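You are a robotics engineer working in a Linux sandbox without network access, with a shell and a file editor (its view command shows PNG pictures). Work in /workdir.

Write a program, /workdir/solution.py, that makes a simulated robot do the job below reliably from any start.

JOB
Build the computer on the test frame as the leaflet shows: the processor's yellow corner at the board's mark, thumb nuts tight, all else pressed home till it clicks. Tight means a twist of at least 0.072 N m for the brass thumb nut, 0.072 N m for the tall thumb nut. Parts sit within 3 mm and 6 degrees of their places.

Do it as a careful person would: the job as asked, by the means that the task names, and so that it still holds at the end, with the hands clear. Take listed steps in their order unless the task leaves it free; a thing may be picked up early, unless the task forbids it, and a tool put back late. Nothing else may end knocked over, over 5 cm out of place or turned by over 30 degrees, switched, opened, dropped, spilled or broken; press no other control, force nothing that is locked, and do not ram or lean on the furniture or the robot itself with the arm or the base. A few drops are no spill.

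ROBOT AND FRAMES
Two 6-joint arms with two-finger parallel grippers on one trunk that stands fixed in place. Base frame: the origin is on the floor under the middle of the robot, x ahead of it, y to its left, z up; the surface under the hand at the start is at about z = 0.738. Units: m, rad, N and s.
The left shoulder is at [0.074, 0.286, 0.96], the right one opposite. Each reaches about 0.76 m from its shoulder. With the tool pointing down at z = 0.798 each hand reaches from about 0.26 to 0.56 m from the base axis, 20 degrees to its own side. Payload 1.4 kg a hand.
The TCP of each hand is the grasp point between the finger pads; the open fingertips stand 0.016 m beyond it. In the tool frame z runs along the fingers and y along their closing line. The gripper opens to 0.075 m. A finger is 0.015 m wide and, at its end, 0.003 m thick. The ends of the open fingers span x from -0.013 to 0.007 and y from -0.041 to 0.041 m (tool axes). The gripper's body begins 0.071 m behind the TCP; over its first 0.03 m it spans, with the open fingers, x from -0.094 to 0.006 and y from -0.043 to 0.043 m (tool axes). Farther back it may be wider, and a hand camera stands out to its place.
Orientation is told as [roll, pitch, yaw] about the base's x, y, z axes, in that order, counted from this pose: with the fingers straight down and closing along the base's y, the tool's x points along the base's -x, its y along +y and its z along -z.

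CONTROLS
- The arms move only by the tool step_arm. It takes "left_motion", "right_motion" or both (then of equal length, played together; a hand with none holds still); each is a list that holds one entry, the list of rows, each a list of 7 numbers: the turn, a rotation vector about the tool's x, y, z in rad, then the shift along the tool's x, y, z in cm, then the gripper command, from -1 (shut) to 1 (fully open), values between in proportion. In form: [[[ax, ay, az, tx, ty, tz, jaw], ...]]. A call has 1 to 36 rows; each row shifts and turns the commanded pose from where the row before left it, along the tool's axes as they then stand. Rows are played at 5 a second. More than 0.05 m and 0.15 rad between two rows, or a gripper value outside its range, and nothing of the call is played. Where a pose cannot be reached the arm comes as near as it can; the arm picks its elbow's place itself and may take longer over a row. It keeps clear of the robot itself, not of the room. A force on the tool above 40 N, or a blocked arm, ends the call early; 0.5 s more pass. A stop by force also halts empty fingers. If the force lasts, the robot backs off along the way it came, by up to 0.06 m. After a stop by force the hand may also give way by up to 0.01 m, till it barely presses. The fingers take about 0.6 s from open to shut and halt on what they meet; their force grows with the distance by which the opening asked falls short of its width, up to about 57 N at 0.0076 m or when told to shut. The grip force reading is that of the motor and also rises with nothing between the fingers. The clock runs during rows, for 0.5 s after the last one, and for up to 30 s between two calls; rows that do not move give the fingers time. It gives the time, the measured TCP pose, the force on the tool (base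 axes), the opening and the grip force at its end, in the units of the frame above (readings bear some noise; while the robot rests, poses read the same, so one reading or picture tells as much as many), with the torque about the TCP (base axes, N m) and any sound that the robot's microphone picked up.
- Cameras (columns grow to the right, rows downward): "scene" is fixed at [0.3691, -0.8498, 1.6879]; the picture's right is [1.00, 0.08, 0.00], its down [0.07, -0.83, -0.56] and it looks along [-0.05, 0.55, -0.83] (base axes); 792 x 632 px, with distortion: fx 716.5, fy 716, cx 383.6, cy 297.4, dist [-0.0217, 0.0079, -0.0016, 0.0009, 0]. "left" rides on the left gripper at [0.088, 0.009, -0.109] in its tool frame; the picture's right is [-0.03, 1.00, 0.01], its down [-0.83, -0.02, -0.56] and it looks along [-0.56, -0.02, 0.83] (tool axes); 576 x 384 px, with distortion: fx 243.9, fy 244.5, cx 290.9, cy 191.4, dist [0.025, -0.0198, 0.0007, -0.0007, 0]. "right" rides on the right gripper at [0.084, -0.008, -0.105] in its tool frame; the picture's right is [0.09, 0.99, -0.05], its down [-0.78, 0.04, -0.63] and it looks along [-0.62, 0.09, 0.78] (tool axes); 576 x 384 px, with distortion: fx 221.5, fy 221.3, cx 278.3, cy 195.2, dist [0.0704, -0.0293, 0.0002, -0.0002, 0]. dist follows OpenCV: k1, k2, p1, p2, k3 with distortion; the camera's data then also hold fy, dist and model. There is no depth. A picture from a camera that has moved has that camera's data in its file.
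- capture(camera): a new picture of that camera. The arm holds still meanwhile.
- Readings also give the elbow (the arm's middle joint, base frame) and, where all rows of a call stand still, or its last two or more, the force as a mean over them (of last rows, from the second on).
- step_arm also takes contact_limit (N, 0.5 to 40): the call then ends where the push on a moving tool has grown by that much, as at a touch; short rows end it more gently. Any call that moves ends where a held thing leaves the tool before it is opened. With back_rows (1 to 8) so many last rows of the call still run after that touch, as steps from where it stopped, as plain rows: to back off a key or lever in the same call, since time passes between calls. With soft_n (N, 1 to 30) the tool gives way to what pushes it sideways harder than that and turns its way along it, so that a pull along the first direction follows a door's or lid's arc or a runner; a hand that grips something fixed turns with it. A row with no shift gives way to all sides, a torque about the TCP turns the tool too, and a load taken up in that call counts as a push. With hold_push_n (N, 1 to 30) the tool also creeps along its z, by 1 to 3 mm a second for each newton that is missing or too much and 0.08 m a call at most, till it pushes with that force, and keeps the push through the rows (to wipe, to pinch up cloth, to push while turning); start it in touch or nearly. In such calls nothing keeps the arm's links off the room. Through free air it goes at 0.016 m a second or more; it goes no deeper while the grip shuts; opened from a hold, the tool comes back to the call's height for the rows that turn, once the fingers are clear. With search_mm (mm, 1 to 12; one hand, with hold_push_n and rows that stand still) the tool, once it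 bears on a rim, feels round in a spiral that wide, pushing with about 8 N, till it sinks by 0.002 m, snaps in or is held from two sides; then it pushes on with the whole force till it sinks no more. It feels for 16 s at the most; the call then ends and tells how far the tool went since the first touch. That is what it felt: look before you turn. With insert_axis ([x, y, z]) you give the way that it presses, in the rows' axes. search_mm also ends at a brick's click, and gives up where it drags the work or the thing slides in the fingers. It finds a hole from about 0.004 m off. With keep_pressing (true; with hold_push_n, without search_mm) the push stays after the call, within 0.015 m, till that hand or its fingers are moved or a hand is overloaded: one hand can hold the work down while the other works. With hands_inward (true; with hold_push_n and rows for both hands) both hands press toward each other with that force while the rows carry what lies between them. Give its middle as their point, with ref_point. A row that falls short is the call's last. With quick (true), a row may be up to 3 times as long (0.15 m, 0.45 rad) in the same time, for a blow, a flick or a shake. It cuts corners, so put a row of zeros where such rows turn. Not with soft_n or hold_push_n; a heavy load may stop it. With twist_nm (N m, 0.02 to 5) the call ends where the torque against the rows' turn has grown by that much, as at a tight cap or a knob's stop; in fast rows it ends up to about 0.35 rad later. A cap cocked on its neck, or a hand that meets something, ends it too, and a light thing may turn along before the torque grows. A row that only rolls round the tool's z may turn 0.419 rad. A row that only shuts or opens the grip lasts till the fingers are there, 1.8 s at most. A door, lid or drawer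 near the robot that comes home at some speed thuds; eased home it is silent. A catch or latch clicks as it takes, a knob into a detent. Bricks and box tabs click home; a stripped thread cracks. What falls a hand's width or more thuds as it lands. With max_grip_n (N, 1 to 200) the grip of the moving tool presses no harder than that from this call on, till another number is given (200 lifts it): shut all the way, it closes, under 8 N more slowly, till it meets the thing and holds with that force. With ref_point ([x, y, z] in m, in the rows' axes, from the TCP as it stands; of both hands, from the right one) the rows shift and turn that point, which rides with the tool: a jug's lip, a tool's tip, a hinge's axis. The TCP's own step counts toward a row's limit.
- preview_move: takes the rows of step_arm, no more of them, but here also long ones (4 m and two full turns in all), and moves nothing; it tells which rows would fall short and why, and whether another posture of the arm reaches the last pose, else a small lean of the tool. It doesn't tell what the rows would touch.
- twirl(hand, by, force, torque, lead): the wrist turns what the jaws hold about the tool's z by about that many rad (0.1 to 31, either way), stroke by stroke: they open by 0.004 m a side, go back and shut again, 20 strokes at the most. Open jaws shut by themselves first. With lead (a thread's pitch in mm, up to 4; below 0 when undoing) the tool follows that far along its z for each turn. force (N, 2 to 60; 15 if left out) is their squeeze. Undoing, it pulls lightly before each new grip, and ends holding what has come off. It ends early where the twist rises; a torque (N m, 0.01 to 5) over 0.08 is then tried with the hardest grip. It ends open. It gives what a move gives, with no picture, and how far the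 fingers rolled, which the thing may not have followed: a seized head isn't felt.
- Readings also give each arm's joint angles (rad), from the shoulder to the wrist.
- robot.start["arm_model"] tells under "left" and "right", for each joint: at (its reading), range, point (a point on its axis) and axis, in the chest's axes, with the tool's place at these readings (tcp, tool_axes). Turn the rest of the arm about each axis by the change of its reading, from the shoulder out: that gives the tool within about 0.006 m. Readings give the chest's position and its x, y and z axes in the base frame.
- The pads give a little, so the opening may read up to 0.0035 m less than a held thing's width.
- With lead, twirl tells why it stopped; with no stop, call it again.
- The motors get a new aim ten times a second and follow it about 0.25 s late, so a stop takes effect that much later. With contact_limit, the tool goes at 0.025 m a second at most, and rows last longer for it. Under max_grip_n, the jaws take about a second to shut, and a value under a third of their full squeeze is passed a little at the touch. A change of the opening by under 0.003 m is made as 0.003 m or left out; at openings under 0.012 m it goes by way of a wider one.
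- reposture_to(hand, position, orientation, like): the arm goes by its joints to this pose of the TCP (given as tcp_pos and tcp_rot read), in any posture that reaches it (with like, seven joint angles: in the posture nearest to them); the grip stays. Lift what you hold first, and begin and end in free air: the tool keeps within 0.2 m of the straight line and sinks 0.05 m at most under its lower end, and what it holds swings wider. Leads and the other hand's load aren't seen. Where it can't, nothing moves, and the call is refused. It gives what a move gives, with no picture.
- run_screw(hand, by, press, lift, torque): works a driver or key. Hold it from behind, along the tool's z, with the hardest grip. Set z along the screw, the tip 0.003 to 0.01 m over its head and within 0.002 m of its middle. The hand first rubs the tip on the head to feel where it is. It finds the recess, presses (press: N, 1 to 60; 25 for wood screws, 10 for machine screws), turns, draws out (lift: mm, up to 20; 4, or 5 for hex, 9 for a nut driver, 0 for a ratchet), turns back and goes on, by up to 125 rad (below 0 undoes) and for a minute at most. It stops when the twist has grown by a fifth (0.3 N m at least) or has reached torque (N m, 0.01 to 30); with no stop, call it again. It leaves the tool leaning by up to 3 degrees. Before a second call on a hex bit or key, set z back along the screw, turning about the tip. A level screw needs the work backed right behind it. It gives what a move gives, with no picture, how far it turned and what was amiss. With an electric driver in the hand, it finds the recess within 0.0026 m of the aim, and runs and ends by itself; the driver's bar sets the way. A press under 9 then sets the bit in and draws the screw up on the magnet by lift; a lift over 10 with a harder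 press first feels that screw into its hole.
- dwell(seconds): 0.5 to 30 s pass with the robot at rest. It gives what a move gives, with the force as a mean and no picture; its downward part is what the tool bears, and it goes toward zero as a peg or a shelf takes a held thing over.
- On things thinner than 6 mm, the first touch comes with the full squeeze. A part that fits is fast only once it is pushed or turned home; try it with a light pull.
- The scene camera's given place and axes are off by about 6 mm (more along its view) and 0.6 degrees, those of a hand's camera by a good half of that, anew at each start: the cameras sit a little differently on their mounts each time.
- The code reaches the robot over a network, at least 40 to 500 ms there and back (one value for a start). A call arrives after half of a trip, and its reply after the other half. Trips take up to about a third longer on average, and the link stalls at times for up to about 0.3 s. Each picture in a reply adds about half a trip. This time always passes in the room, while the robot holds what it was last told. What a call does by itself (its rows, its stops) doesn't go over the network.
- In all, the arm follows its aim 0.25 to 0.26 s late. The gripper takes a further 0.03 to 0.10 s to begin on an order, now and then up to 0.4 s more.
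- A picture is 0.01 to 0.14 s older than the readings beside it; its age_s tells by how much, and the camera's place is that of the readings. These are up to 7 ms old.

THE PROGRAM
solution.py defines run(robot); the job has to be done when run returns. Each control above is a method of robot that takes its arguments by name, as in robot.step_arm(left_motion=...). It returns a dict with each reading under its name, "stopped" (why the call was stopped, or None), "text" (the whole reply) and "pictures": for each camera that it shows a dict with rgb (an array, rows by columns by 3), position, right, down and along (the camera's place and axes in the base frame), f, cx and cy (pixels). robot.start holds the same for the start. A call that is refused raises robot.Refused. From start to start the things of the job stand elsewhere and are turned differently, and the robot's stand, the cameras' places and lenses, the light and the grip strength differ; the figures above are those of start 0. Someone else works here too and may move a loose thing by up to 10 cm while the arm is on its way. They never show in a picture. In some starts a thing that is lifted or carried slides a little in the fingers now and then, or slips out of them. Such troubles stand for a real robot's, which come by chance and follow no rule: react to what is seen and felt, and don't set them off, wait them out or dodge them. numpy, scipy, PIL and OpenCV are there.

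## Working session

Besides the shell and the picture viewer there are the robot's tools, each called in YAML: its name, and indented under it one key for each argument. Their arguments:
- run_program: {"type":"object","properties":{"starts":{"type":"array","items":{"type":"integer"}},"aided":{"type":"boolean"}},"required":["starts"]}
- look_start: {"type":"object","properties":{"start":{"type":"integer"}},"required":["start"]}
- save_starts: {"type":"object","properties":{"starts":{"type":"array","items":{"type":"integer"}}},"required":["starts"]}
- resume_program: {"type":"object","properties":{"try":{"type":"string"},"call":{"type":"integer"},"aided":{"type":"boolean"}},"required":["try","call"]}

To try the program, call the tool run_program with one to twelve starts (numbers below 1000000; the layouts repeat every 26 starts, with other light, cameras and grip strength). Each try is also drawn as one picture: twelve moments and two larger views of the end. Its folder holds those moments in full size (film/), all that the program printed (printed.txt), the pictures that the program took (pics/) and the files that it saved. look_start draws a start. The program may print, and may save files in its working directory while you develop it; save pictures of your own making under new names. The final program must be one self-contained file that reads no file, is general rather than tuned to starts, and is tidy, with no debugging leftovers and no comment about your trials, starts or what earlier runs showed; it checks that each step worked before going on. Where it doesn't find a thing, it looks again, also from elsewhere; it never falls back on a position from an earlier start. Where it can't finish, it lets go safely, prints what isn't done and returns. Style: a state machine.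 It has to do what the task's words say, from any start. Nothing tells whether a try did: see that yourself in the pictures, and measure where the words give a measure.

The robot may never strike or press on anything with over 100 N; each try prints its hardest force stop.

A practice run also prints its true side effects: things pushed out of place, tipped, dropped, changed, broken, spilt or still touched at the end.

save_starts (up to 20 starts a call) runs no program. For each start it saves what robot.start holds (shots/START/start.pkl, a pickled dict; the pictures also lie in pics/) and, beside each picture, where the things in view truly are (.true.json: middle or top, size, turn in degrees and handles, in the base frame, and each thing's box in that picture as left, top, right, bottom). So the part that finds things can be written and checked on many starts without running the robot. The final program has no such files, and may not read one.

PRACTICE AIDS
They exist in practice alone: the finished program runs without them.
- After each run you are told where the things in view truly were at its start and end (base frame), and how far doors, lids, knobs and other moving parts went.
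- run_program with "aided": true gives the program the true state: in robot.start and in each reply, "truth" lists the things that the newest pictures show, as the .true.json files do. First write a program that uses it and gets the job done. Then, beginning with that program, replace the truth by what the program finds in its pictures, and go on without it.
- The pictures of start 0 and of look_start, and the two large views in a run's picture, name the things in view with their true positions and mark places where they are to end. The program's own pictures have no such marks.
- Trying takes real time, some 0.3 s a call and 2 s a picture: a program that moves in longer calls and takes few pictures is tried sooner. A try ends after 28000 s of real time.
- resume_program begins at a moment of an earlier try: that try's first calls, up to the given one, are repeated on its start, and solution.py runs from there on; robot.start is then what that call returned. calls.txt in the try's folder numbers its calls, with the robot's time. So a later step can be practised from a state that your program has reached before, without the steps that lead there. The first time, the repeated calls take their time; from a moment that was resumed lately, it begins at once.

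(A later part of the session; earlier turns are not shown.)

```bash
cd /workdir && wc -l src/* dev/* tools/* && cat src/a_geometry.py src/b_solids.py
```

```text
    103 src/a_geometry.py
    132 src/b_solids.py
    195 src/c_parts.py
    215 src/d_vision.py
     64 src/e_kinematics.py
     92 src/f_estimate.py
    174 src/g_arm.py
    139 src/h_world.py
    141 src/i_motion.py
     59 src/j_transfer.py
      0 dev/__pycache__
    162 dev/base0.py
      4 dev/core.py
     76 dev/exp.py
     65 dev/fitpart.py
    119 dev/h.py
     56 dev/mfit.py
     28 dev/mock.py
    146 dev/pmodels.py
      0 tools/__pycache__
     30 tools/draw.py
      2 tools/last.sh
     13 tools/lv.py
     16 tools/mont.py
     10 tools/o.sh
     19 tools/ortho.py
     12 tools/plot.py
      8 tools/truth.py
   2080 totalwc: dev/__pycache__: Is a directory
wc: tools/__pycache__: Is a directory
```

```bash
cd /workdir && cat src/c_parts.py
```

```text
# ---------------------------------------------------------------------------------------------
# The kit: how each part looks (mm at full size, standing as it is built in) and how it is held
# ---------------------------------------------------------------------------------------------

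CORNERS = [(-1, -1), (1, -1), (1, 1), (-1, 1)]
STUDS = [(-78, -78), (78, -78), (78, 78), (-78, 56)]
POSTS = [(-50, 12), (40, 12)]


def frame_solids():
    solids = [box(105, 99.5, (8.1, 13.2), "slate"), box(45, (89.2, 97.3), film(13.2), "yellow")]
    for (x, y), (a, b) in zip(STUDS, CORNERS):
        solids += [rod(x, y, 3.6, (13.2, 25.2), "brass"), rod(x, y, (1.5, 1.1), (25.2, 35.5), "steel", 6),
                   rod(90 * a, 85 * b, 9, (0, 8.1), "black", 8)]
    return solids


def board_solids():
    solids = [box(85, 85, (0, 1.6), "green"),
              box(44.8, (63.5, 85), (1.6, 31.2), "mirror"), box(44.8, (63.5, 85), film(31.2), "steel"),
              box(about(-5, 23.4), about(12, 23.4), (1.6, 4.5), "white"),
              box(about(-5, 17), about(12, 17), film(4.5), "gold"),
              prism([(-37, -20), (-28, -20), (-37, -11)], film(1.6), "yellow"),
              box(about(68.5, 2.8), about(16, 15), (1.6, 6.3), "white"),
              box(about(-73, 3.7), about(2, 23.2), (1.6, 8.4), "white"),
              box(about(-73, 1), about(2, 20.5), film(8.4), "black"),
              box(7.8, about(-78, 4), (1.6, 13.3), "mirror"), box(7.8, about(-78, 4), film(13.3), "steel"),
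              box(6.3, about(-78, 2.5), film(13.3, 2), "mirror")]
    solids += [box(68.3, about(y, 3.8), (1.6, 8.3), "black") for y in (-36, -60)]
    solids += [rod(-4.3 + 10.55 * k, 52.1, 2.6, (1.6, 7.5), "steel", 8) for k in range(-3, 4)]
    for x, y in POSTS:
        solids += [rod(x, y, 4, (1.6, 12.5), "black"), rod(x, y, 1.5, (12.5, 24.5), "steel", 6)]
    for a, b in CORNERS:
        solids += [box((-5 + a * 13.1, -5 + a * 23.4), (12 + b * 20.6, 12 + b * 23.4), (4.5, 7.1), "white"),
                   box((-5 + a * 20.6, -5 + a * 23.4), (12 + b * 13.1, 12 + b * 20.6), (4.5, 7.1), "white")]
    return solids


def nut_solids(length, material):
    return [rod(0, 0, 5.8, (0, 1.7), material), rod(0, 0, 4.15, (1.7, length - 11), material),
            rod(0, 0, 6.5, (length - 11, length), material), rod(0, 0, 1.7, (-0.02, length + 0.02), "shade", 8)]


def processor_solids():
    return [box(20, 20, (0, 1.6), "green"), box(16.85, 16.85, (1.6, 4.3), "mirror"),
            box(16.85, 16.85, film(4.3), "steel"),
            prism([(-15.8, -15.8), (-7, -15.8), (-15.8, -7)], film(4.3, 2), "yellow")]


def storage_solids():
    solids = [box(6.35, 16.6, (0, 4.8), "black"), box(11, 30, (4.8, 6.5), "green"), box(11, 28, (6.5, 8.3), "copper")]
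    return solids + [box(about(5 * k, 1), 28, (8.3, 14.5), "copper") for k in range(-2, 3)]


def sink_solids():
    solids = [box(19, 19, (0, 7), "steel"), box(28.8, 30, (7, 30.3), "shade")]
    solids += [box(about(x, 0.78), 30, film(30.3), "steel") for x in np.linspace(-29.58, 29.58, 17)]
    solids += [rod(25 * a, 25 * b, (1.6, 1), (30.3, 36), "steel", 6) for a, b in CORNERS]
    for a in (-1, 1):
        solids += [box(about(29.58 * a, 0.78), 30, (7, 30.3), "mirror"), box((19 * a, 53 * a), 7.8, (4.8, 6.4), "steel"),
                   rod(45 * a, 0, 2.1, film(6.4), "shade", 8)]
    return solids


def fan_solids():
    return [box(30, 30, (0, 14), "black"), rod(0, 0, 27, film(14), "blades", 16), rod(0, 0, 11, film(14, 2), "orange")]


def guard_solids():
    solids = [box(30, 30, (5.4, 10), "white"), box(26.5, 26.5, film(10), "shade"),
              box(1, 26.5, film(10, 10), "white"), box(26.5, 1, film(10, 10), "white")]
    for k, radius in enumerate((26, 20, 13.5, 7)):
        solids += [rod(0, 0, radius + 1, film(10, 2 * k + 2), "white", 20),
                   rod(0, 0, radius - 1, film(10, 2 * k + 3), "shade", 20)]
    for a, b in CORNERS:
        solids += [box((20.5 * a, 26.5 * a), (20.5 * b, 26.5 * b), film(10, 10), "white"),
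                   rod(25 * a, 25 * b, (0.9, 1.5), (0, 5.4), "white", 6)]
    return solids


def memory_solids():
    return [box(66.7, 0.6, (0, 29.6), "green"), box(64, 3.45, (7, 31.5), "red"),
            box((-65, 7), 0.62, (0.3, 3.5), "gold"), box((10, 65), 0.62, (0.3, 3.5), "gold"),
            box((-58, -19.5), (-3.47, -3.45), (10, 26.5), "white")]


def card_solids():
    solids = [box(0.7, 34, (7.1, 46.2), "blue"), box(3.85, (-16, 6.4), (20.2, 42), "black"),
              box(5.9, (17.3, 34.9), (14.2, 30.1), "steel")]
    for start, end in ((-20, -10.2), (-7.8, 20)):
        solids += [box(0.7, (start, end), (0, 7.1), "blue"), box(0.72, (start + 1, end - 1), (0.6, 4.1), "gold")]
    return solids


def stick_solids():
    return [box(6, 2.25, (0, 11), "steel"), box(8.05, 3.85, (11, 43), "yellow")]


def tray_solids():
    return [box(78, 49.3, (0, 3.5), "grey"), box(70.5, about(39.7, 4.5), (3.5, 9), "grey"),
            box(70.5, about(6.7, 4.5), (3.5, 9), "grey"), box(about(-34, 25), about(-31.3, 4), (3.5, 9), "grey"),
            box(about(42.5, 8.5), about(-31.3, 5.2), (3.5, 12.3), "grey")]


def carrier_solids():
    return [box(25.2, 25.2, (0, 2.6), "black"), box(13.9, 13.9, (2.6, 11.2), "black")]


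def finger_solids(opening):
    rings = [(14, -4.4, 6.6, 0, 2.5), (0, -16, 7.3, -0.1, 4.6), (-14, -28, 7.3, 0.6, 7.2), (-43, -70, 6.6, 4, 20)]
    solids = []
    for side in (-1, 1):
        corners = [[(x, side * (opening / MM / 2 + y), z) for x, y in ((x0, y0), (x1, y0), (x1, y1), (x0, y1))]
                   for z, x0, x1, y0, y1 in rings]
        solids += [Solid(a, b, "finger") for a, b in zip(corners, corners[1:])]
    return solids


class Grasp:
    """The jaws close along an axis on a point of the part; bite is where that point lies in the tool."""

    def __init__(self, point, axis, width, bite, lean, flipped, cost):
        self.point, self.width, self.lean, self.cost = np.array(point) * MM, width * MM, lean, cost
        closing = {"x": turn(2, np.pi / 2), "y": np.eye(4), "z": turn(0, np.pi / 2)}[axis]
        self.hand = closing @ turn(2, np.pi * flipped) @ turn(1, np.pi - lean) @ shift(-np.array([bite[0], 0, bite[1]]) * MM)

    def tool(self, scale):
        return shift(self.point * scale) @ self.hand


def pinch(point, axis, width, bite, leans=range(-60, 61, 10), cost=0.0):
    """Grasps on one point. A lean above zero lowers the camera's side of the hand."""
    return [Grasp(point, axis, width, bite, lean * DEG, flipped, cost) for lean in leans for flipped in (0, 1)]


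UPRIGHT, OVERTURNED = np.eye(4), turn(0, np.pi)
ON_X_FACES = [turn(1, -np.pi / 2), turn(1, np.pi / 2)]
ON_Y_FACES = [turn(0, -np.pi / 2), turn(0, np.pi / 2)]
DEEP, MIDWAY, TIP = (-2, 4), (0.5, 10), (1.5, 12)
ALL_ROUND = range(-100, 101, 10)


class Kind:
    """A sort of part.

    turns: in how many ways round it fits its seat. lookalikes: in how many ways round it has the same outline.
    rests: how it may lie, the usual way first. squeeze: grip force (N). mouth: how far above its seat it meets
    its guides (mm). presses: points on which it is pressed home.
    """

    def __init__(self, name, solids, grasps=(), turns=1, lookalikes=1, rests=(UPRIGHT,), squeeze=30, mouth=0.0,
                 presses=(), handles=()):
        self.name, self.shape, self.grasps, self.handles = name, Shape(solids), list(grasps), list(handles)
        self.turns, self.lookalikes, self.rests = yaws(turns), yaws(lookalikes), np.array(rests)
        self.squeeze, self.mouth, self.presses = squeeze, mouth * MM, np.array(presses) * MM


def nut_kind(name, length, material):
    head = (0, 0, length - 5.5)
    grasps = pinch(head, "y", 12.8, MIDWAY, range(-30, 31, 10)) + pinch(head, "y", 12.8, TIP, range(-95, 96, 5), 0.2)
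    return Kind(name, nut_solids(length, material), grasps, turns=24, rests=[ON_X_FACES[0], UPRIGHT, OVERTURNED],
                squeeze=20, mouth=9)


FRAME = Kind("test frame", frame_solids(), lookalikes=4,
             handles=[g for x, y in STUDS for axis in "xy" for g in pinch((x, y, 20.5), axis, 7.2, TIP)])
BOARD = Kind("mainboard", board_solids(), pinch((0, 74.2, 21), "y", 21.5, DEEP), squeeze=57, mouth=11)
BRASS_NUT = nut_kind("brass thumb nut", 20, "brass")
TALL_NUT = nut_kind("tall thumb nut", 36, "black")
PROCESSOR = Kind("processor", processor_solids(),
                 [g for axis in "xy" for g in pinch((0, 0, 1), axis, 40, (2, 14.5))],
                 lookalikes=4, squeeze=15, mouth=2.6, presses=[(0, 0, 4.3)])
STORAGE = Kind("storage module", storage_solids(),
               pinch((0, 0, 10.5), "x", 22, MIDWAY) + pinch((0, 0, 10), "y", 60, MIDWAY, cost=0.5),
               turns=2, mouth=4.5, presses=[(0, 0, 14.5)])
SINK = Kind("heat sink", sink_solids(), pinch((0, 0, 22), "x", 60.7, DEEP) + pinch((0, 0, 22), "y", 60, DEEP),
            turns=2, squeeze=40, mouth=12)
FAN = Kind("cooling fan", fan_solids(), pinch((0, 0, 8.5), "y", 60, MIDWAY), turns=4, mouth=5.7,
           presses=[(0, 0, 14)])
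GUARD = Kind("fan guard", guard_solids(), pinch((0, 0, 8), "y", 60, TIP), turns=4, squeeze=20, mouth=5.4,
             presses=[(0, 0, 10)])
MEMORY = Kind("memory module", memory_solids(),
              [g for x in (0, -25, 25, -50, 50) for g in pinch((x, 0, 23), "y", 6.9, DEEP, cost=abs(x) / 20)],
              lookalikes=2, rests=[UPRIGHT, *ON_Y_FACES], squeeze=40, mouth=6.5, presses=[(0, 0, 31.5)])
STICK = Kind("boot stick", stick_solids(),
             pinch((0, 0, 33), "y", 7.7, DEEP) + pinch((0, 0, 33), "x", 16.1, DEEP)
             + pinch((0, 0, 35), "x", 16.1, (1.5, 14), ALL_ROUND, 0.5),
             turns=2, rests=[UPRIGHT, ON_Y_FACES[0]], mouth=10, presses=[(0, 0, 43)])
CARD = Kind("network card", card_solids(),
            pinch((0, -4, 34), "x", 7.7, DEEP) + pinch((0, 0, 39), "y", 68, (2.5, 14), ALL_ROUND, 0.5),
            rests=[*ON_X_FACES], mouth=6.5, presses=[(0, 0, 46.2)])
TRAY = Kind("tray", tray_solids())
CARRIER = Kind("chip carrier", carrier_solids(), turns=4)
```

```bash
cd /workdir && cat src/d_vision.py src/e_kinematics.py src/f_estimate.py
```

```text
# ---------------------------------------------------------------------------------------------
# Pictures, and fitting a shape's edges to them
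# ---------------------------------------------------------------------------------------------

def colour_features(rgb):
    r, g, b = np.moveaxis(np.log(np.maximum(rgb, 0) + np.float32(8)), -1, 0)
    return np.stack([np.log(np.maximum(rgb, 0).mean(-1) + np.float32(8)), r - g, b - g], -1)


class View:
    """An undistorted picture. Poses handed to its methods are in the camera's axes."""

    def __init__(self, picture):
        self.focal = np.array([picture["f"], picture["fy"]])
        self.centre = np.array([picture["cx"], picture["cy"]])
        self.size = np.array(picture["rgb"].shape[1::-1])
        lens = np.array([[self.focal[0], 0, self.centre[0]], [0, self.focal[1], self.centre[1]], [0, 0, 1]])
        u, v = cv2.initUndistortRectifyMap(lens, np.array(picture["dist"]), None, lens,
                                           tuple(map(int, self.size)), cv2.CV_32FC1)
        self.rgb = cv2.remap(picture["rgb"].astype(np.float32), u, v, cv2.INTER_CUBIC,
                             borderMode=cv2.BORDER_REPLICATE)
        self.valid = (u > 3) & (v > 4) & (u < self.size[0] - 4) & (v < self.size[1] - 4)
        self.palette = np.array(list(PALETTE.values()), np.float32)
        features = colour_features(self.rgb[10:230:3, ::3]).reshape(-1, 3)
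        wooden = (abs(features[:, 1] - 0.18) < 0.25) & (features[:, 1] - features[:, 2] > 0.2) & (features[:, 2] > -0.8)
        if wooden.sum() > 200:
            brightness, *self.palette[0, 1:3] = np.median(features[wooden], 0)
        else:
            brightness = np.percentile(features[:, 0], 70)
        self.palette[:, 0] += brightness

    def project(self, points):
        return points[..., :2] / np.maximum(points[..., 2:], 1e-3) * self.focal + self.centre

    def rays(self, pixels):
        flat = (pixels - self.centre) / self.focal
        return np.concatenate([flat, np.ones_like(flat[..., :1])], -1)

    def cells(self, pixels):
        """Row and column indices of pixels, kept within the picture."""
        whole = np.clip(pixels + 0.5, 0, self.size - 1).astype(int)
        return whole[..., 1], whole[..., 0]

    def sample(self, pixels):
        return cv2.remap(self.rgb, pixels.astype(np.float32), None, cv2.INTER_LINEAR,
                         borderMode=cv2.BORDER_REPLICATE)

    def likeness(self, features, material):
        """Log likelihood of colours under a material, against a colour that may be anything."""
        entry = self.palette[material]
        distance = np.square((features - entry[..., :3]) / entry[..., 3:]).sum(-1)
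        return np.log(0.12 / entry[..., 3:].prod(-1)) - 4 * np.log1p(distance / 5)

    def cast(self, bodies, pixels):
        """For each pixel: which of the (shape, pose) bodies shows there (-1: none), its face and material."""
        rays = self.rays(pixels.reshape(-1, 2))
        nearest, body = np.zeros(len(rays)), np.full(len(rays), -1)
        face, material = np.zeros(len(rays), int), np.zeros(len(rays), int)
        directions = unit(rays)
        for number, (shape, T) in enumerate(bodies):
            middle = T[:3, :3] @ shape.middle + T[:3, 3]
            near = np.flatnonzero(middle @ middle - np.square(directions @ middle) < shape.radius ** 2)
            if len(near):
                nearness, met = shape.cast(inverse(T)[:3, 3], rays[near] @ T[:3, :3])
                nearer = nearness > nearest[near]
                k = near[nearer]
                nearest[k], body[k], face[k] = nearness[nearer], number, met[nearer]
                material[k] = shape.material[met[nearer]]
        return tuple(a.reshape(pixels.shape[:-1]) for a in (body, face, material))


class Outline:
    """Points on the edges of a shape that show in a view, each with the picture's edges near it."""

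    def __init__(self, view, shape, T, others, reach, limit=450):
        self.view = view
        self.spread_points(shape, T, limit)
        if len(self.points):
            self.keep_clear_points(shape, T, others)
        if len(self.points):
            self.find_edges(reach)

    def select(self, keep):
        for name in ("points", "pixels", "normals", "edge", "along"):
            setattr(self, name, getattr(self, name)[keep])

    def spread_points(self, shape, T, limit):
        view = self.view
        front = (shape.normals @ inverse(T)[:3, 3] > shape.offsets)[shape.sides]
        edges = np.flatnonzero((front.any(1) & shape.sharp) | (front[:, 0] != front[:, 1]))
        ends = apply(T, shape.ends[edges])
        ahead = ends[:, :, 2].min(1) > 0.01
        edges, ends = edges[ahead], ends[ahead]
        spans = np.diff(view.project(ends), axis=1)[:, 0]
        lengths = np.minimum(norm(spans), 500)
        total = np.cumsum(lengths)
        self.spacing = max(1.5, lengths.sum() / (2 * limit))
        stations = np.arange(self.spacing / 2, lengths.sum(), self.spacing)
        k = np.minimum(np.searchsorted(total, stations), len(edges) - 1)
        share = 1 - (total[k] - stations) / lengths[k]
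        self.along = share * ends[k, 0, 2] / (share * ends[k, 0, 2] + (1 - share) * ends[k, 1, 2])
        self.edge = edges[k]
        a, b = shape.ends[self.edge, 0], shape.ends[self.edge, 1]
        self.points = a + (b - a) * self.along[:, None]
        self.pixels = view.project(apply(T, self.points))
        self.normals = unit(spans[k]) @ np.array([[0, 1.0], [-1.0, 0]])
        self.select(view.valid[view.cells(self.pixels)])

    def keep_clear_points(self, shape, T, others):
        """Drop points that are hidden, lie on a seam, or have another edge right beside them."""
        probes = self.pixels[:, None] + np.array([-1.9, -0.15, 0.15, 1.9])[:, None] * self.normals[:, None]
        body, face, material = self.view.cast([(shape, T), *others], probes)
        face = np.where(body == 0, face, 0)
        own = (body == 0) & (shape.owner[face] == shape.owner[shape.sides[self.edge, :1]])
        alike = material[:, 1] == material[:, 2]
        flush = (body[:, 1] == body[:, 2]) & ((shape.normals[face[:, 1]] * shape.normals[face[:, 2]]).sum(1) > 0.8)
        clean = (material[:, 0] == material[:, 1]) & (material[:, 2] == material[:, 3])
        broad = (face[:, 0] == face[:, 1]) & (face[:, 2] == face[:, 3])
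        keep = (own[:, 1] | own[:, 2]) & clean & ~(alike & (flush | ~broad))
        self.select(keep)
        self.materials = material[keep, 1:3]
        self.outward = own[keep, 1].astype(float) - own[keep, 2]
        self.trust = np.where(alike[keep] | (self.materials == MATERIAL["mirror"]).any(1), 0.25, 1.0)

    def find_edges(self, reach):
        """The few likeliest edges across each point: their offsets (px) and how well they suit."""
        view = self.view
        offsets = np.arange(-int(reach) - 3, int(reach) + 4)
        line = self.pixels[:, None] + offsets[:, None] * self.normals[:, None]
        beside = (self.normals @ np.array([[0, 1.0], [-1.0, 0]]))[:, None]
        rgb = (view.sample(line - beside) + view.sample(line) + view.sample(line + beside)) / 3
        slope = norm(rgb[:, 2:] - rgb[:, :-2])
        before, here, after = slope[:, :-2], slope[:, 1:-1], slope[:, 2:]
        features = colour_features(rgb)
        one, other = (view.likeness(features, self.materials[:, k, None]) for k in (0, 1))
        leaning = np.clip(one - other, -3, 3)
        suits = 1 / (1 + np.exp(leaning[:, 4:] - leaning[:, :-4]))
        for side in (one[:, :-4], other[:, 4:]):
            suits *= 0.3 + 0.7 / (1 + np.exp(-side - 1))
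        contrast = here / (rgb[:, 2:-2].mean(-1) + 25)
        merit = suits * contrast ** 2 / (contrast ** 2 + 0.15 ** 2) * ((here >= before) & (here > after))
        place = offsets[2:-2] + np.clip(0.5 * (after - before) / np.maximum(2 * here - before - after, 1e-6), -1, 1)
        best = np.argsort(-merit, axis=1)[:, :4]
        self.offsets, self.merit = np.take_along_axis(place, best, 1), np.take_along_axis(merit, best, 1)

    def pull(self, T, blur):
        """How far the picture's edges lie from the points at pose T (px), and how sure each is."""
        moved = ((self.view.project(apply(T, self.points)) - self.pixels) * self.normals).sum(1)
        misses = self.offsets - moved[:, None]
        votes = self.merit * np.exp(-0.5 * np.square(misses / blur))
        total = votes.sum(1)
        return (votes * misses).sum(1) / (total + 1e-9), total / (total + 0.15)

    def motion(self, T):
        """Pixels that each point moves across its edge for a twist of the shape in its own axes."""
        seen = apply(T, self.points)
        across = self.normals * self.view.focal / seen[:, 2:]
        direction = np.c_[across, -(across * seen[:, :2]).sum(1) / seen[:, 2]] @ T[:3, :3]
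        return np.c_[np.cross(self.points, direction), direction]

    def weights(self, sure):
        """Points on one edge err together, so a long edge counts for little more than a short one."""
        company = np.minimum(np.bincount(self.edge, sure)[self.edge], 50 / self.spacing)
        return sure * self.trust / (0.3 ** 2 + company * 0.2 ** 2)

    def equations(self, T, blur):
        """Normal equations for a twist of the pose. The outline as a whole may look a little fat or thin."""
        miss, sure = self.pull(T, blur)
        rows = np.c_[self.motion(T), self.outward]
        weighted = rows.T * self.weights(sure) / max(1.0, blur)
        H, g = weighted @ rows, weighted @ miss
        link = H[:6, 6] / (H[6, 6] + 1 / 0.2 ** 2)
        return H[:6, :6] - np.outer(link, H[6, :6]), g[:6] - link * g[6]

    def agreement(self, T):
        """Share of the outline that the picture bears out."""
        return float(self.pull(T, 0.8)[1] @ self.trust / (self.trust.sum() + 2))


class Fit:
    """Pose of a shape in a view, refined from a guess with a given spread (covariance of its twist)."""

    def __init__(self, view, shape, guess, spread, others=(), reaches=(8, 4, 2)):
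        self.pose, self.information, self.quality, self.length = guess, np.zeros((6, 6)), 0.0, 0.0
        self.gradient = np.zeros(6)
        prior = np.linalg.inv(spread)
        for reach in reaches:
            self.outline = Outline(view, shape, self.pose, others, reach, 450 if reach < 4 else 250)
            if len(self.outline.points) < 6:
                return
            for blur in np.geomspace(0.6 * reach, max(0.2 * reach, 0.6), 5):
                H, g = self.outline.equations(self.pose, blur)
                step = np.linalg.solve(H + prior, g - prior @ to_twist(inverse(guess) @ self.pose))
                self.pose = self.pose @ from_twist(step)
        self.information, self.gradient = H, g - H @ step
        self.quality = self.outline.agreement(self.pose)
        self.length = self.outline.trust.sum() * self.outline.spacing


def search(view, shape, guess, doubt, others):
    """The best of as many fits, from scattered guesses, as the doubt about the pose calls for."""
    middle = adjoint(shift(-shape.middle)) @ doubt @ adjoint(shift(-shape.middle)).T
    astray = np.sqrt(np.trace(middle[3:, 3:]) + np.trace(middle[:3, :3]) * shape.radius ** 2 / 3)
    pixels = astray * view.focal[0] / max(norm(apply(guess, shape.middle[None])[0]), 0.05)
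    reaches = [reach for reach in (20, 10) if reach < 2.5 * pixels] + [5, 3, 2]
    scatter = np.random.default_rng(0).normal(size=(int(min(pixels, 16)), 6)) @ np.linalg.cholesky(doubt).T
    best = Fit(view, shape, guess, doubt, others, reaches)
    for twist in scatter[2:]:
        if best.quality > 0.6 or not best.length:
            break
        fit = Fit(view, shape, guess @ from_twist(0.8 * twist), doubt, others, reaches)
        best = max(best, fit, key=lambda f: f.quality)
    return best


# ---------------------------------------------------------------------------------------------
# Arm kinematics
# ---------------------------------------------------------------------------------------------

SHOULDER = {"left": np.array([0.06, 0.3, 0.96]), "right": np.array([0.06, -0.3, 0.96])}
LINKS = [(0, 0, 0), (0.02, 0, 0), (0, 0, 0.264), (0.245, 0, 0.06), (0, 0, -0.074), (0, 0, 0)]
AXES = [2, 1, 1, 1, 0, 2]
DOWN = turn(1, np.pi)
WRIST_TO_TOOL = shift((-0.044, 0, -0.1663)) @ DOWN
LOWEST = np.array([-2.58, -1.536, -1.536, -3.107, -1.536, -2.059])
HIGHEST = np.array([2.58, 2.059, 1.483, -0.035, 1.536, 2.059])
STIFFNESS = np.array([80.0, 80.0, 80.0, 10.0, 10.0, 10.0])
LINK_MASSES = [(1, 1.47, (0, 0, 0.13)), (2, 0.98, (0.12, 0, 0.055)), (3, 0.47, (0, 0, -0.05)),
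               (4, 0.4, (0, 0, 0)), (5, 0.75, (0, 0, -0.07))]


def link_poses(hand, q):
    """Poses of the six links and of the tool."""
    poses = [shift(SHOULDER[hand])]
    for k in range(6):
        poses.append(poses[-1] @ shift(LINKS[k]) @ turn(AXES[k], q[..., k]))
    return poses[1:] + [poses[-1] @ WRIST_TO_TOOL]


def tool_pose(hand, q):
    return link_poses(hand, q)[-1]


def joints_for(hand, T):
    """Joint angles for tool pose(s), and the room (rad) left to the nearest limit."""
    wrist = T @ inverse(WRIST_TO_TOOL)
    x, y, z = np.moveaxis(wrist[..., :3, 3] - SHOULDER[hand], -1, 0)
    swing = np.arctan2(y, x)
    M = turn(2, -swing) @ wrist
    pitch = np.arctan2(M[..., 0, 2], M[..., 2, 2])
    out, up = np.hypot(x, y) - 0.02 + 0.074 * np.sin(pitch), z + 0.074 * np.cos(pitch)
    upper, fore = 0.264, np.hypot(0.245, 0.06)
    cosine = (out ** 2 + up ** 2 - upper ** 2 - fore ** 2) / (2 * upper * fore)
    bend = np.arccos(np.clip(cosine, -1, 1))
    lift = np.arctan2(out, up) - np.arctan2(fore * np.sin(bend), upper + fore * np.cos(bend))
    elbow = bend - np.arctan2(0.245, 0.06)
    q = np.stack([swing, lift, elbow, pitch - lift - elbow, np.arcsin(np.clip(-M[..., 1, 2], -1, 1)),
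                  np.arctan2(M[..., 1, 0], M[..., 1, 1])], -1)
    stretch = bend - 0.15 - np.maximum(cosine - 1, 0)
    return q, np.minimum(np.minimum(q - LOWEST, HIGHEST - q).min(-1), stretch)


def jacobian(hand, q):
    """Twist of the tool, in its own axes, for a turn of each joint."""
    poses = link_poses(hand, q)
    return np.stack([adjoint(inverse(poses[6]) @ poses[k])[:, AXES[k]] for k in range(6)], 1)


def gravity_torques(hand, q):
    poses = link_poses(hand, q)
    torques = np.zeros(6)
    for link, mass, middle in LINK_MASSES:
        place = poses[link][:3] @ (*middle, 1)
        for k in range(1, link + 1):
            lever, axis = place - poses[k][:3, 3], poses[k][:3, AXES[k]]
            torques[k] += 9.81 * mass * (lever[0] * axis[1] - lever[1] * axis[0])
    return torques


# ---------------------------------------------------------------------------------------------
# One Kalman filter for all that is uncertain: the arms' errors, the cameras and the things
# ---------------------------------------------------------------------------------------------

def spread(degrees, millimetres):
    """Covariance of a twist."""
    return np.diag(np.r_[np.broadcast_to(degrees, 3) * DEG, np.broadcast_to(millimetres, 3) * MM] ** 2)


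class Placed:
    """A pose T together with J, the twist that it makes for a change of the filter's unknowns."""

    def __init__(self, T, J):
        self.T, self.J = T, J

    def __matmul__(self, other):
        if not isinstance(other, Placed):
            other = Placed(other, 0)
        return Placed(self.T @ other.T, adjoint(inverse(other.T)) @ self.J + other.J)

    def inverse(self):
        return Placed(inverse(self.T), -adjoint(self.T) @ self.J)


class Unknown:
    """Some numbers that the filter estimates."""

    def __init__(self, belief, value, sigma):
        self.belief, self.value = belief, np.array(value, float)
        self.rows = slice(belief.used, belief.used + len(value))
        self.J = np.eye(belief.SIZE)[self.rows]
        belief.used += len(value)
        belief.unknowns.append(self)
        self.loosen(np.diag(np.broadcast_to(sigma, len(value))) ** 2)

    def correct(self, change):
        self.value = self.value + change

    def loosen(self, covariance):
        self.belief.P[self.rows, self.rows] += covariance

    def derive(self, J):
        """From now on these numbers' errors are J times the errors of the present unknowns."""
        P = self.belief.P
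        P[self.rows] = J @ P
        P[:, self.rows] = P @ J.T


class UnknownPose(Unknown):
    def __init__(self, belief, T, covariance):
        super().__init__(belief, np.zeros(6), 0.0)
        self.T = T
        self.loosen(covariance)

    def correct(self, change):
        self.T = self.T @ from_twist(change)

    def placed(self):
        return Placed(self.T, self.J)

    def assign(self, placed, covariance):
        self.T = placed.T
        self.derive(placed.J)
        self.loosen(covariance)


class Belief:
    SIZE = 200

    def __init__(self):
        self.P = np.zeros((self.SIZE, self.SIZE))
        self.unknowns, self.used = [], 0

    def certain(self, T):
        return Placed(T, np.zeros((6, self.SIZE)))

    def covariance(self, J):
        return J @ self.P @ J.T

    def surprise(self, J, miss, information):
        """Squared distance, in spreads, of a measurement from what was expected."""
        return miss @ np.linalg.solve(np.eye(len(J)) + information @ self.covariance(J), information @ miss)

    def update(self, J, miss, information):
        gain = self.P @ J.T @ np.linalg.solve(np.eye(len(J)) + information @ self.covariance(J), information)
        change = gain @ miss
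        self.P -= gain @ (J @ self.P)
        self.P = (self.P + self.P.T) / 2
        for unknown in self.unknowns:
            unknown.correct(change[unknown.rows])
```

```bash
cd /workdir && cat src/g_arm.py src/h_world.py
```

```text
# ---------------------------------------------------------------------------------------------
# One arm: where it truly is, and how to move it against its friction
# ---------------------------------------------------------------------------------------------

FULL_OPENING = 0.075
ROW_SHIFT, ROW_TURN, ROWS_PER_CALL = 0.045, 0.135, 36
JOINT_SIGNS = {"left": np.array([-1, 1, 1, 1, 1, 1]), "right": np.array([1, 1, 1, 1, -1, -1])}
JOINT_ZEROS = np.array([0, 0, 1, 1, 1, 0]) * np.pi / 2


class Setback(Exception):
    """A step did not work out and has to be tried again."""


def camera_pose(picture):
    u, _, v = np.linalg.svd(np.c_[picture["right"], picture["down"], picture["along"]])
    return pose(u @ v, picture["position"])


class Arm:
    """q holds the angles that the motors read. All poses passed in or out are true ones."""

    UNFORESEEN = np.array([1.6, 0.7, 0.8, 1.1, 1.0, 0.8]) * 1e-3

    def __init__(self, robot, hand, belief):
        self.robot, self.hand, self.belief = robot, hand, belief
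        self.base = UnknownPose(belief, shift(SHOULDER[hand]), spread((0.7, 0.7, 0.05), 2.5))
        self.mount = UnknownPose(belief, np.eye(4), spread(0.4, 4.0))
        self.offsets = Unknown(belief, np.zeros(6), [0.015, 0.015, 0.015, 0.035, 0.035, 0.035])
        self.sag = Unknown(belief, np.array([0, 0.8, 0.8, 5, 3, 0]) * 1e-3, np.array([0, 0.4, 0.5, 2, 3, 0]) * 1e-3)
        self.lash = Unknown(belief, np.array([2.8, 1.2, 0.1, 0.3, 0.8, 0.8]) * 1e-3, 0.5e-3)
        self.unforeseen = Unknown(belief, np.zeros(6), self.UNFORESEEN)
        self.side, self.bias, self.effort, self.band_gain = np.zeros(6), np.zeros(6), np.zeros(6), np.ones(6)
        self.q, self.heard, self.jaws, self.squeeze = None, "", FULL_OPENING, 200
        self.take(robot.start)
        axes = Rotation.from_euler("xyz", robot.start[hand + "_tcp_rot"]).as_matrix()
        self.command = pose(axes, robot.start[hand + "_tcp_pos"]) @ DOWN
        self.told_mount = inverse(self.command) @ camera_pose(robot.capture(camera=hand)["pictures"][hand])
        self.mount.T = self.told_mount

    def take(self, reply):
        self.reply, self.opening = reply, reply[self.hand + "_opening"]
        self.heard += reply["text"]
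        q = (np.delete(reply[self.hand + "_joint angles"], 2) - JOINT_ZEROS) * JOINT_SIGNS[self.hand]
        if self.q is not None:
            moved = q - self.q
            self.side = np.clip(self.side + moved / 0.004, -1, 1)
            kept = np.exp(-abs(moved) / np.array([0.02, 0.15, 0.15, 0.15, 0.15, 0.15]) - 0.05)
            self.unforeseen.value *= kept
            self.unforeseen.derive(kept[:, None] * self.unforeseen.J)
            self.unforeseen.loosen(np.diag((1 - kept ** 2) * self.UNFORESEEN ** 2))
        self.q = q

    def capture(self):
        return self.robot.capture(camera=self.hand)["pictures"][self.hand]

    def errors(self, q, side):
        """True angles less read ones."""
        load = gravity_torques(self.hand, q) - self.effort
        return self.offsets.value + self.sag.value * load - self.lash.value * side + self.unforeseen.value

    def footing(self):
        return self.base.placed() @ shift(-SHOULDER[self.hand])

    def placed(self):
        true = self.q + self.errors(self.q, self.side)
        J = (self.offsets.J + (gravity_torques(self.hand, self.q) - self.effort)[:, None] * self.sag.J
             - self.side[:, None] * self.lash.J + self.unforeseen.J)
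        return self.footing() @ Placed(tool_pose(self.hand, true), jacobian(self.hand, true) @ J)

    @property
    def T(self):
        return self.pose_at(self.q + self.errors(self.q, self.side))

    def camera(self):
        return self.placed() @ self.mount.placed()

    def pose_at(self, angles):
        return self.footing().T @ tool_pose(self.hand, angles)

    def angles(self, T):
        return joints_for(self.hand, inverse(self.footing().T) @ T)[0]

    def room(self, T):
        """The room (rad) that is left to the arm's limits at pose(s) T."""
        q, room = joints_for(self.hand, inverse(self.footing().T) @ T)
        q = q - self.offsets.value
        return np.minimum(room, np.minimum(q - LOWEST, HIGHEST - q).min(-1))

    def band(self, q):
        """How far the command has to lead a joint to keep it sliding."""
        load = abs(gravity_torques(self.hand, q) - self.effort)
        return self.band_gain * (np.array([3.8, 2, 1, 6.5, 7, 6.5]) + np.array([0, 1.1, 1, 1, 1, 0]) * load) * 1e-3

    def send(self, commands):
        """Play rows that take the commanded pose through these joint angles."""
        aims, last = [], joints_for(self.hand, self.command)[0]
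        for q in commands:
            for count in itertools.count(1):
                poses = tool_pose(self.hand, np.linspace(last, q, count + 1))
                steps = to_twist(inverse(poses[:-1]) @ poses[1:])
                if norm(steps[:, :3]).max() < ROW_TURN and norm(steps[:, 3:]).max() < ROW_SHIFT:
                    break
            aims += list(poses[1:])
            last = q
        for first in range(0, len(aims), ROWS_PER_CALL):
            rows = []
            for aim in aims[first:first + ROWS_PER_CALL]:
                step = to_twist(inverse(self.command) @ aim)
                step = np.r_[step[:3].round(3), step[3:].round(4)]
                self.command = self.command @ from_twist(step)
                rows.append([*step[:3].tolist(), *(step[3:] * 100).tolist(), 2 * self.jaws / FULL_OPENING - 1])
            self.take(self.robot.step_arm(**{self.hand + "_motion": [rows]}, max_grip_n=self.squeeze))
            if self.reply["stopped"] or "out of reach" in self.reply["text"]:
                why = self.reply["stopped"] or "out of reach"
                self.command, self.effort = tool_pose(self.hand, self.q), np.zeros(6)
                raise Setback(f"the {self.hand} arm was stopped: {why}")

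    def resync(self):
        """Make sure of the commanded pose after the robot has moved it by itself."""
        here = tool_pose(self.hand, self.q)
        self.take(self.robot.reposture_to(
            hand=self.hand, position=here[:3, 3].tolist(),
            orientation=Rotation.from_matrix((here @ DOWN)[:3, :3]).as_euler("xyz").tolist(),
            like=np.insert(self.q * JOINT_SIGNS[self.hand] + JOINT_ZEROS, 2, 0).tolist()))
        self.command = here

    def follow(self, poses, free=True):
        """Go through poses, one a row. In free air, learn from what is left of the way."""
        self.effort = np.zeros(6)
        last, side = self.q + self.errors(self.q, self.side), self.side
        strain = np.clip((joints_for(self.hand, self.command)[0] - self.q - self.bias) / self.band(self.q), -1, 1)
        commands, travel = [], np.zeros(6)
        for true in self.angles(np.array(poses)):
            step, last = true - last, true
            travel = np.where(step * travel < 0, 0, travel) + step
            strain, side = (np.clip(state + step / 0.0015, -1, 1) for state in (strain, side))
            q = true - self.errors(true, side)
            commands.append(np.clip(q + self.bias + self.band(q) * strain, LOWEST + 0.005, HIGHEST - 0.005))
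        self.send(commands)
        if free:
            miss = np.clip(q - self.q, -0.02, 0.02) * (abs(strain) > 0.99)
            self.bias += 0.3 * miss
            lagging = np.clip(miss * strain / self.band(q), -1, 1) * (abs(travel) > 0.01)
            self.band_gain = np.clip(self.band_gain + 0.08 * lagging, 0.5, 1.8)

    def line(self, T, step=0.015, free=True):
        self.follow(straight(self.T, T, step), free)

    def settle(self, T, within=0.6 * MM, tries=6):
        """Correct until the tool rests at T; its height matters less than its place."""
        for _ in range(tries):
            here = self.T
            miss = (here[:3, 3] - T[:3, 3]) * (1, 1, 0.4)
            if norm(miss) < within and norm(to_twist(inverse(here) @ T)[:3]) < 0.012:
                return
            self.follow([T])

    def exert(self, poses, forces, point):
        """Go through poses, one a row, while pushing with these forces at a point."""
        commands = []
        for T, force in zip(poses, forces):
            true = self.angles(T)
            wrench = np.array([np.cross(point - T[:3, 3], force), force]) @ T[:3, :3]
            self.effort = jacobian(self.hand, true).T @ wrench.ravel()
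            command = true - self.errors(true, self.side) + self.bias + self.effort / STIFFNESS
            commands.append(np.clip(command, LOWEST + 0.005, HIGHEST - 0.005))
        self.send(commands)

    def grip(self, opening, squeeze=200):
        self.jaws, self.squeeze = float(np.clip(opening, 0, FULL_OPENING)), squeeze
        self.send([joints_for(self.hand, self.command)[0]])


# ---------------------------------------------------------------------------------------------
# What is known of the things on the table, kept up to date from the hands' pictures
# ---------------------------------------------------------------------------------------------

class Thing:
    """A part whose pose is kept against its parent: the table, an arm or another thing. No parent: not found."""

    def __init__(self, world, kind):
        self.world, self.kind, self.parent = world, kind, None
        self.pose = UnknownPose(world.belief, np.eye(4), 0.0)
        self.evidence = np.zeros(len(kind.lookalikes))

    def placed(self):
        return self.parent.placed() @ self.pose.placed()

    @property
    def T(self):
        return self.parent.T @ self.pose.T

    @property
    def shape(self):
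        return self.kind.shape.scaled(self.world.size)

    @property
    def middle(self):
        return apply(self.T, self.shape.middle[None])[0]

    def attach(self, parent, placed=None, covariance=0.0):
        self.pose.assign(parent.placed().inverse() @ (placed or self.placed()), covariance)
        self.parent = parent

    def relabel(self, turned):
        """Give the part other axes of its own, without moving it."""
        self.pose.assign(self.pose.placed() @ turned, 0.0)

    def play(self, axes, degrees, millimetres):
        """Covariance, in the part's axes, of a twist that has these spreads in other axes."""
        A = adjoint(inverse(self.T) @ axes)
        return A @ spread(degrees, millimetres) @ A.T

    def freedom(self):
        """How the part may have moved unnoticed: sliding between the fingers, or on what it lies on."""
        if isinstance(self.parent, Arm):
            return self.play(self.parent.T @ shift((0, 0, 0.01)), (1.5, 8, 1.5), (3, 0.4, 3))
        return self.play(shift(self.middle), (0.5, 0.5, 5), (4, 4, 0.5))


class World:
    def __init__(self, robot, kinds):
        self.belief = Belief()
        self.arms = [Arm(robot, hand, self.belief) for hand in SHOULDER]
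        self.scale = Unknown(self.belief, [0.97], 0.04)
        self.table = UnknownPose(self.belief, shift((0, 0, 0.74)), spread(0, (0, 0, 8)))
        self.things = [Thing(self, kind) for kind in kinds]

    @property
    def size(self):
        return self.scale.value[0]

    @property
    def level(self):
        return self.table.T[2, 3]

    def sized(self, place):
        """A shift given in mm at full size."""
        offset = np.array(place) * MM
        return Placed(shift(offset * self.size), np.outer(np.r_[0, 0, 0, offset], self.scale.J))

    def known(self, but=()):
        return [thing for thing in self.things if thing.parent and thing not in but]

    def of_kind(self, kind):
        return [thing for thing in self.things if thing.kind is kind]

    def held_by(self, arm):
        return next((thing for thing in self.things if thing.parent is arm), None)

    def other(self, arm):
        return self.arms[arm is self.arms[0]]

    def bodies(self, view, but=()):
        """Shapes and poses, in the camera's axes, of all that may show in a view."""
        eye = inverse(view.arm.T @ view.arm.mount.T)
        hands = [(Shape(finger_solids(arm.opening)), eye @ arm.T) for arm in self.arms if arm not in but]
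        return hands + [(thing.shape, eye @ thing.T) for thing in self.known(but)]

    def look(self, arm):
        view = View(arm.capture())
        view.arm = arm
        return view

    def seen_from(self, view, placed):
        """A pose in the camera's axes. A kit that is larger than believed looks nearer."""
        seen = view.arm.camera().inverse() @ placed
        seen.J[3:] -= np.outer(seen.T[:3, 3] @ seen.T[:3, :3] / self.size, self.scale.J)
        return seen

    def reading(self, seen, fit):
        """A fit as a measurement for the filter."""
        damping = np.linalg.inv(self.belief.covariance(seen.J) + spread(2, 3)) * 0.1
        miss = to_twist(inverse(seen.T) @ fit.pose) + np.linalg.solve(fit.information + damping, fit.gradient)
        return seen.J, miss, fit.information / 4

    def learn(self, J, miss, information):
        self.belief.update(J, miss, information / max(1, self.belief.surprise(J, miss, information) / 14) ** 2)

    def see_fingers(self, view):
        """The fingers in a picture tell where the camera sits on the hand."""
        seen = view.arm.mount.placed().inverse()
        fit = Fit(view, Shape(finger_solids(view.arm.opening)), seen.T, self.belief.covariance(seen.J) + spread(0.3, 1),
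                  reaches=(12, 6, 3, 2))
        if fit.quality > 0.5:
            J, miss, information = self.reading(seen, fit)
            self.learn(J, miss, np.linalg.solve(np.eye(6) + information @ spread(1, 0.7), information))

    def track(self, view, thing):
        """Refine a thing's pose. True: it is there; False: it is not; None: the view does not show its place."""
        freedom = thing.freedom()
        if isinstance(thing.parent, Arm):
            thing.pose.loosen(0.01 * freedom)
        seen, shape, others = self.seen_from(view, thing.placed()), thing.shape, self.bodies(view, [thing])
        doubt = 2 * self.belief.covariance(seen.J) + spread(0.3, 0.5)
        fit = search(view, shape, seen.T, doubt, others)
        if fit.length < 15:
            return None
        if fit.quality < 0.55 or self.belief.surprise(*self.reading(seen, fit)) > 12:
            moved = search(view, shape, fit.pose, doubt + freedom, others)
            fit = moved if moved.quality > fit.quality + 0.01 else fit
        reading = self.reading(seen, fit)
        self.last = fit, self.belief.surprise(*reading), reading[1]
        if fit.quality < 0.4:
            return False
        for share in (0.03, 0.2, 1, 4):
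            if fit.quality > 0.5 and self.belief.surprise(*reading) > 14:
                thing.pose.loosen(share * freedom)
        self.learn(*reading)
        return True
```

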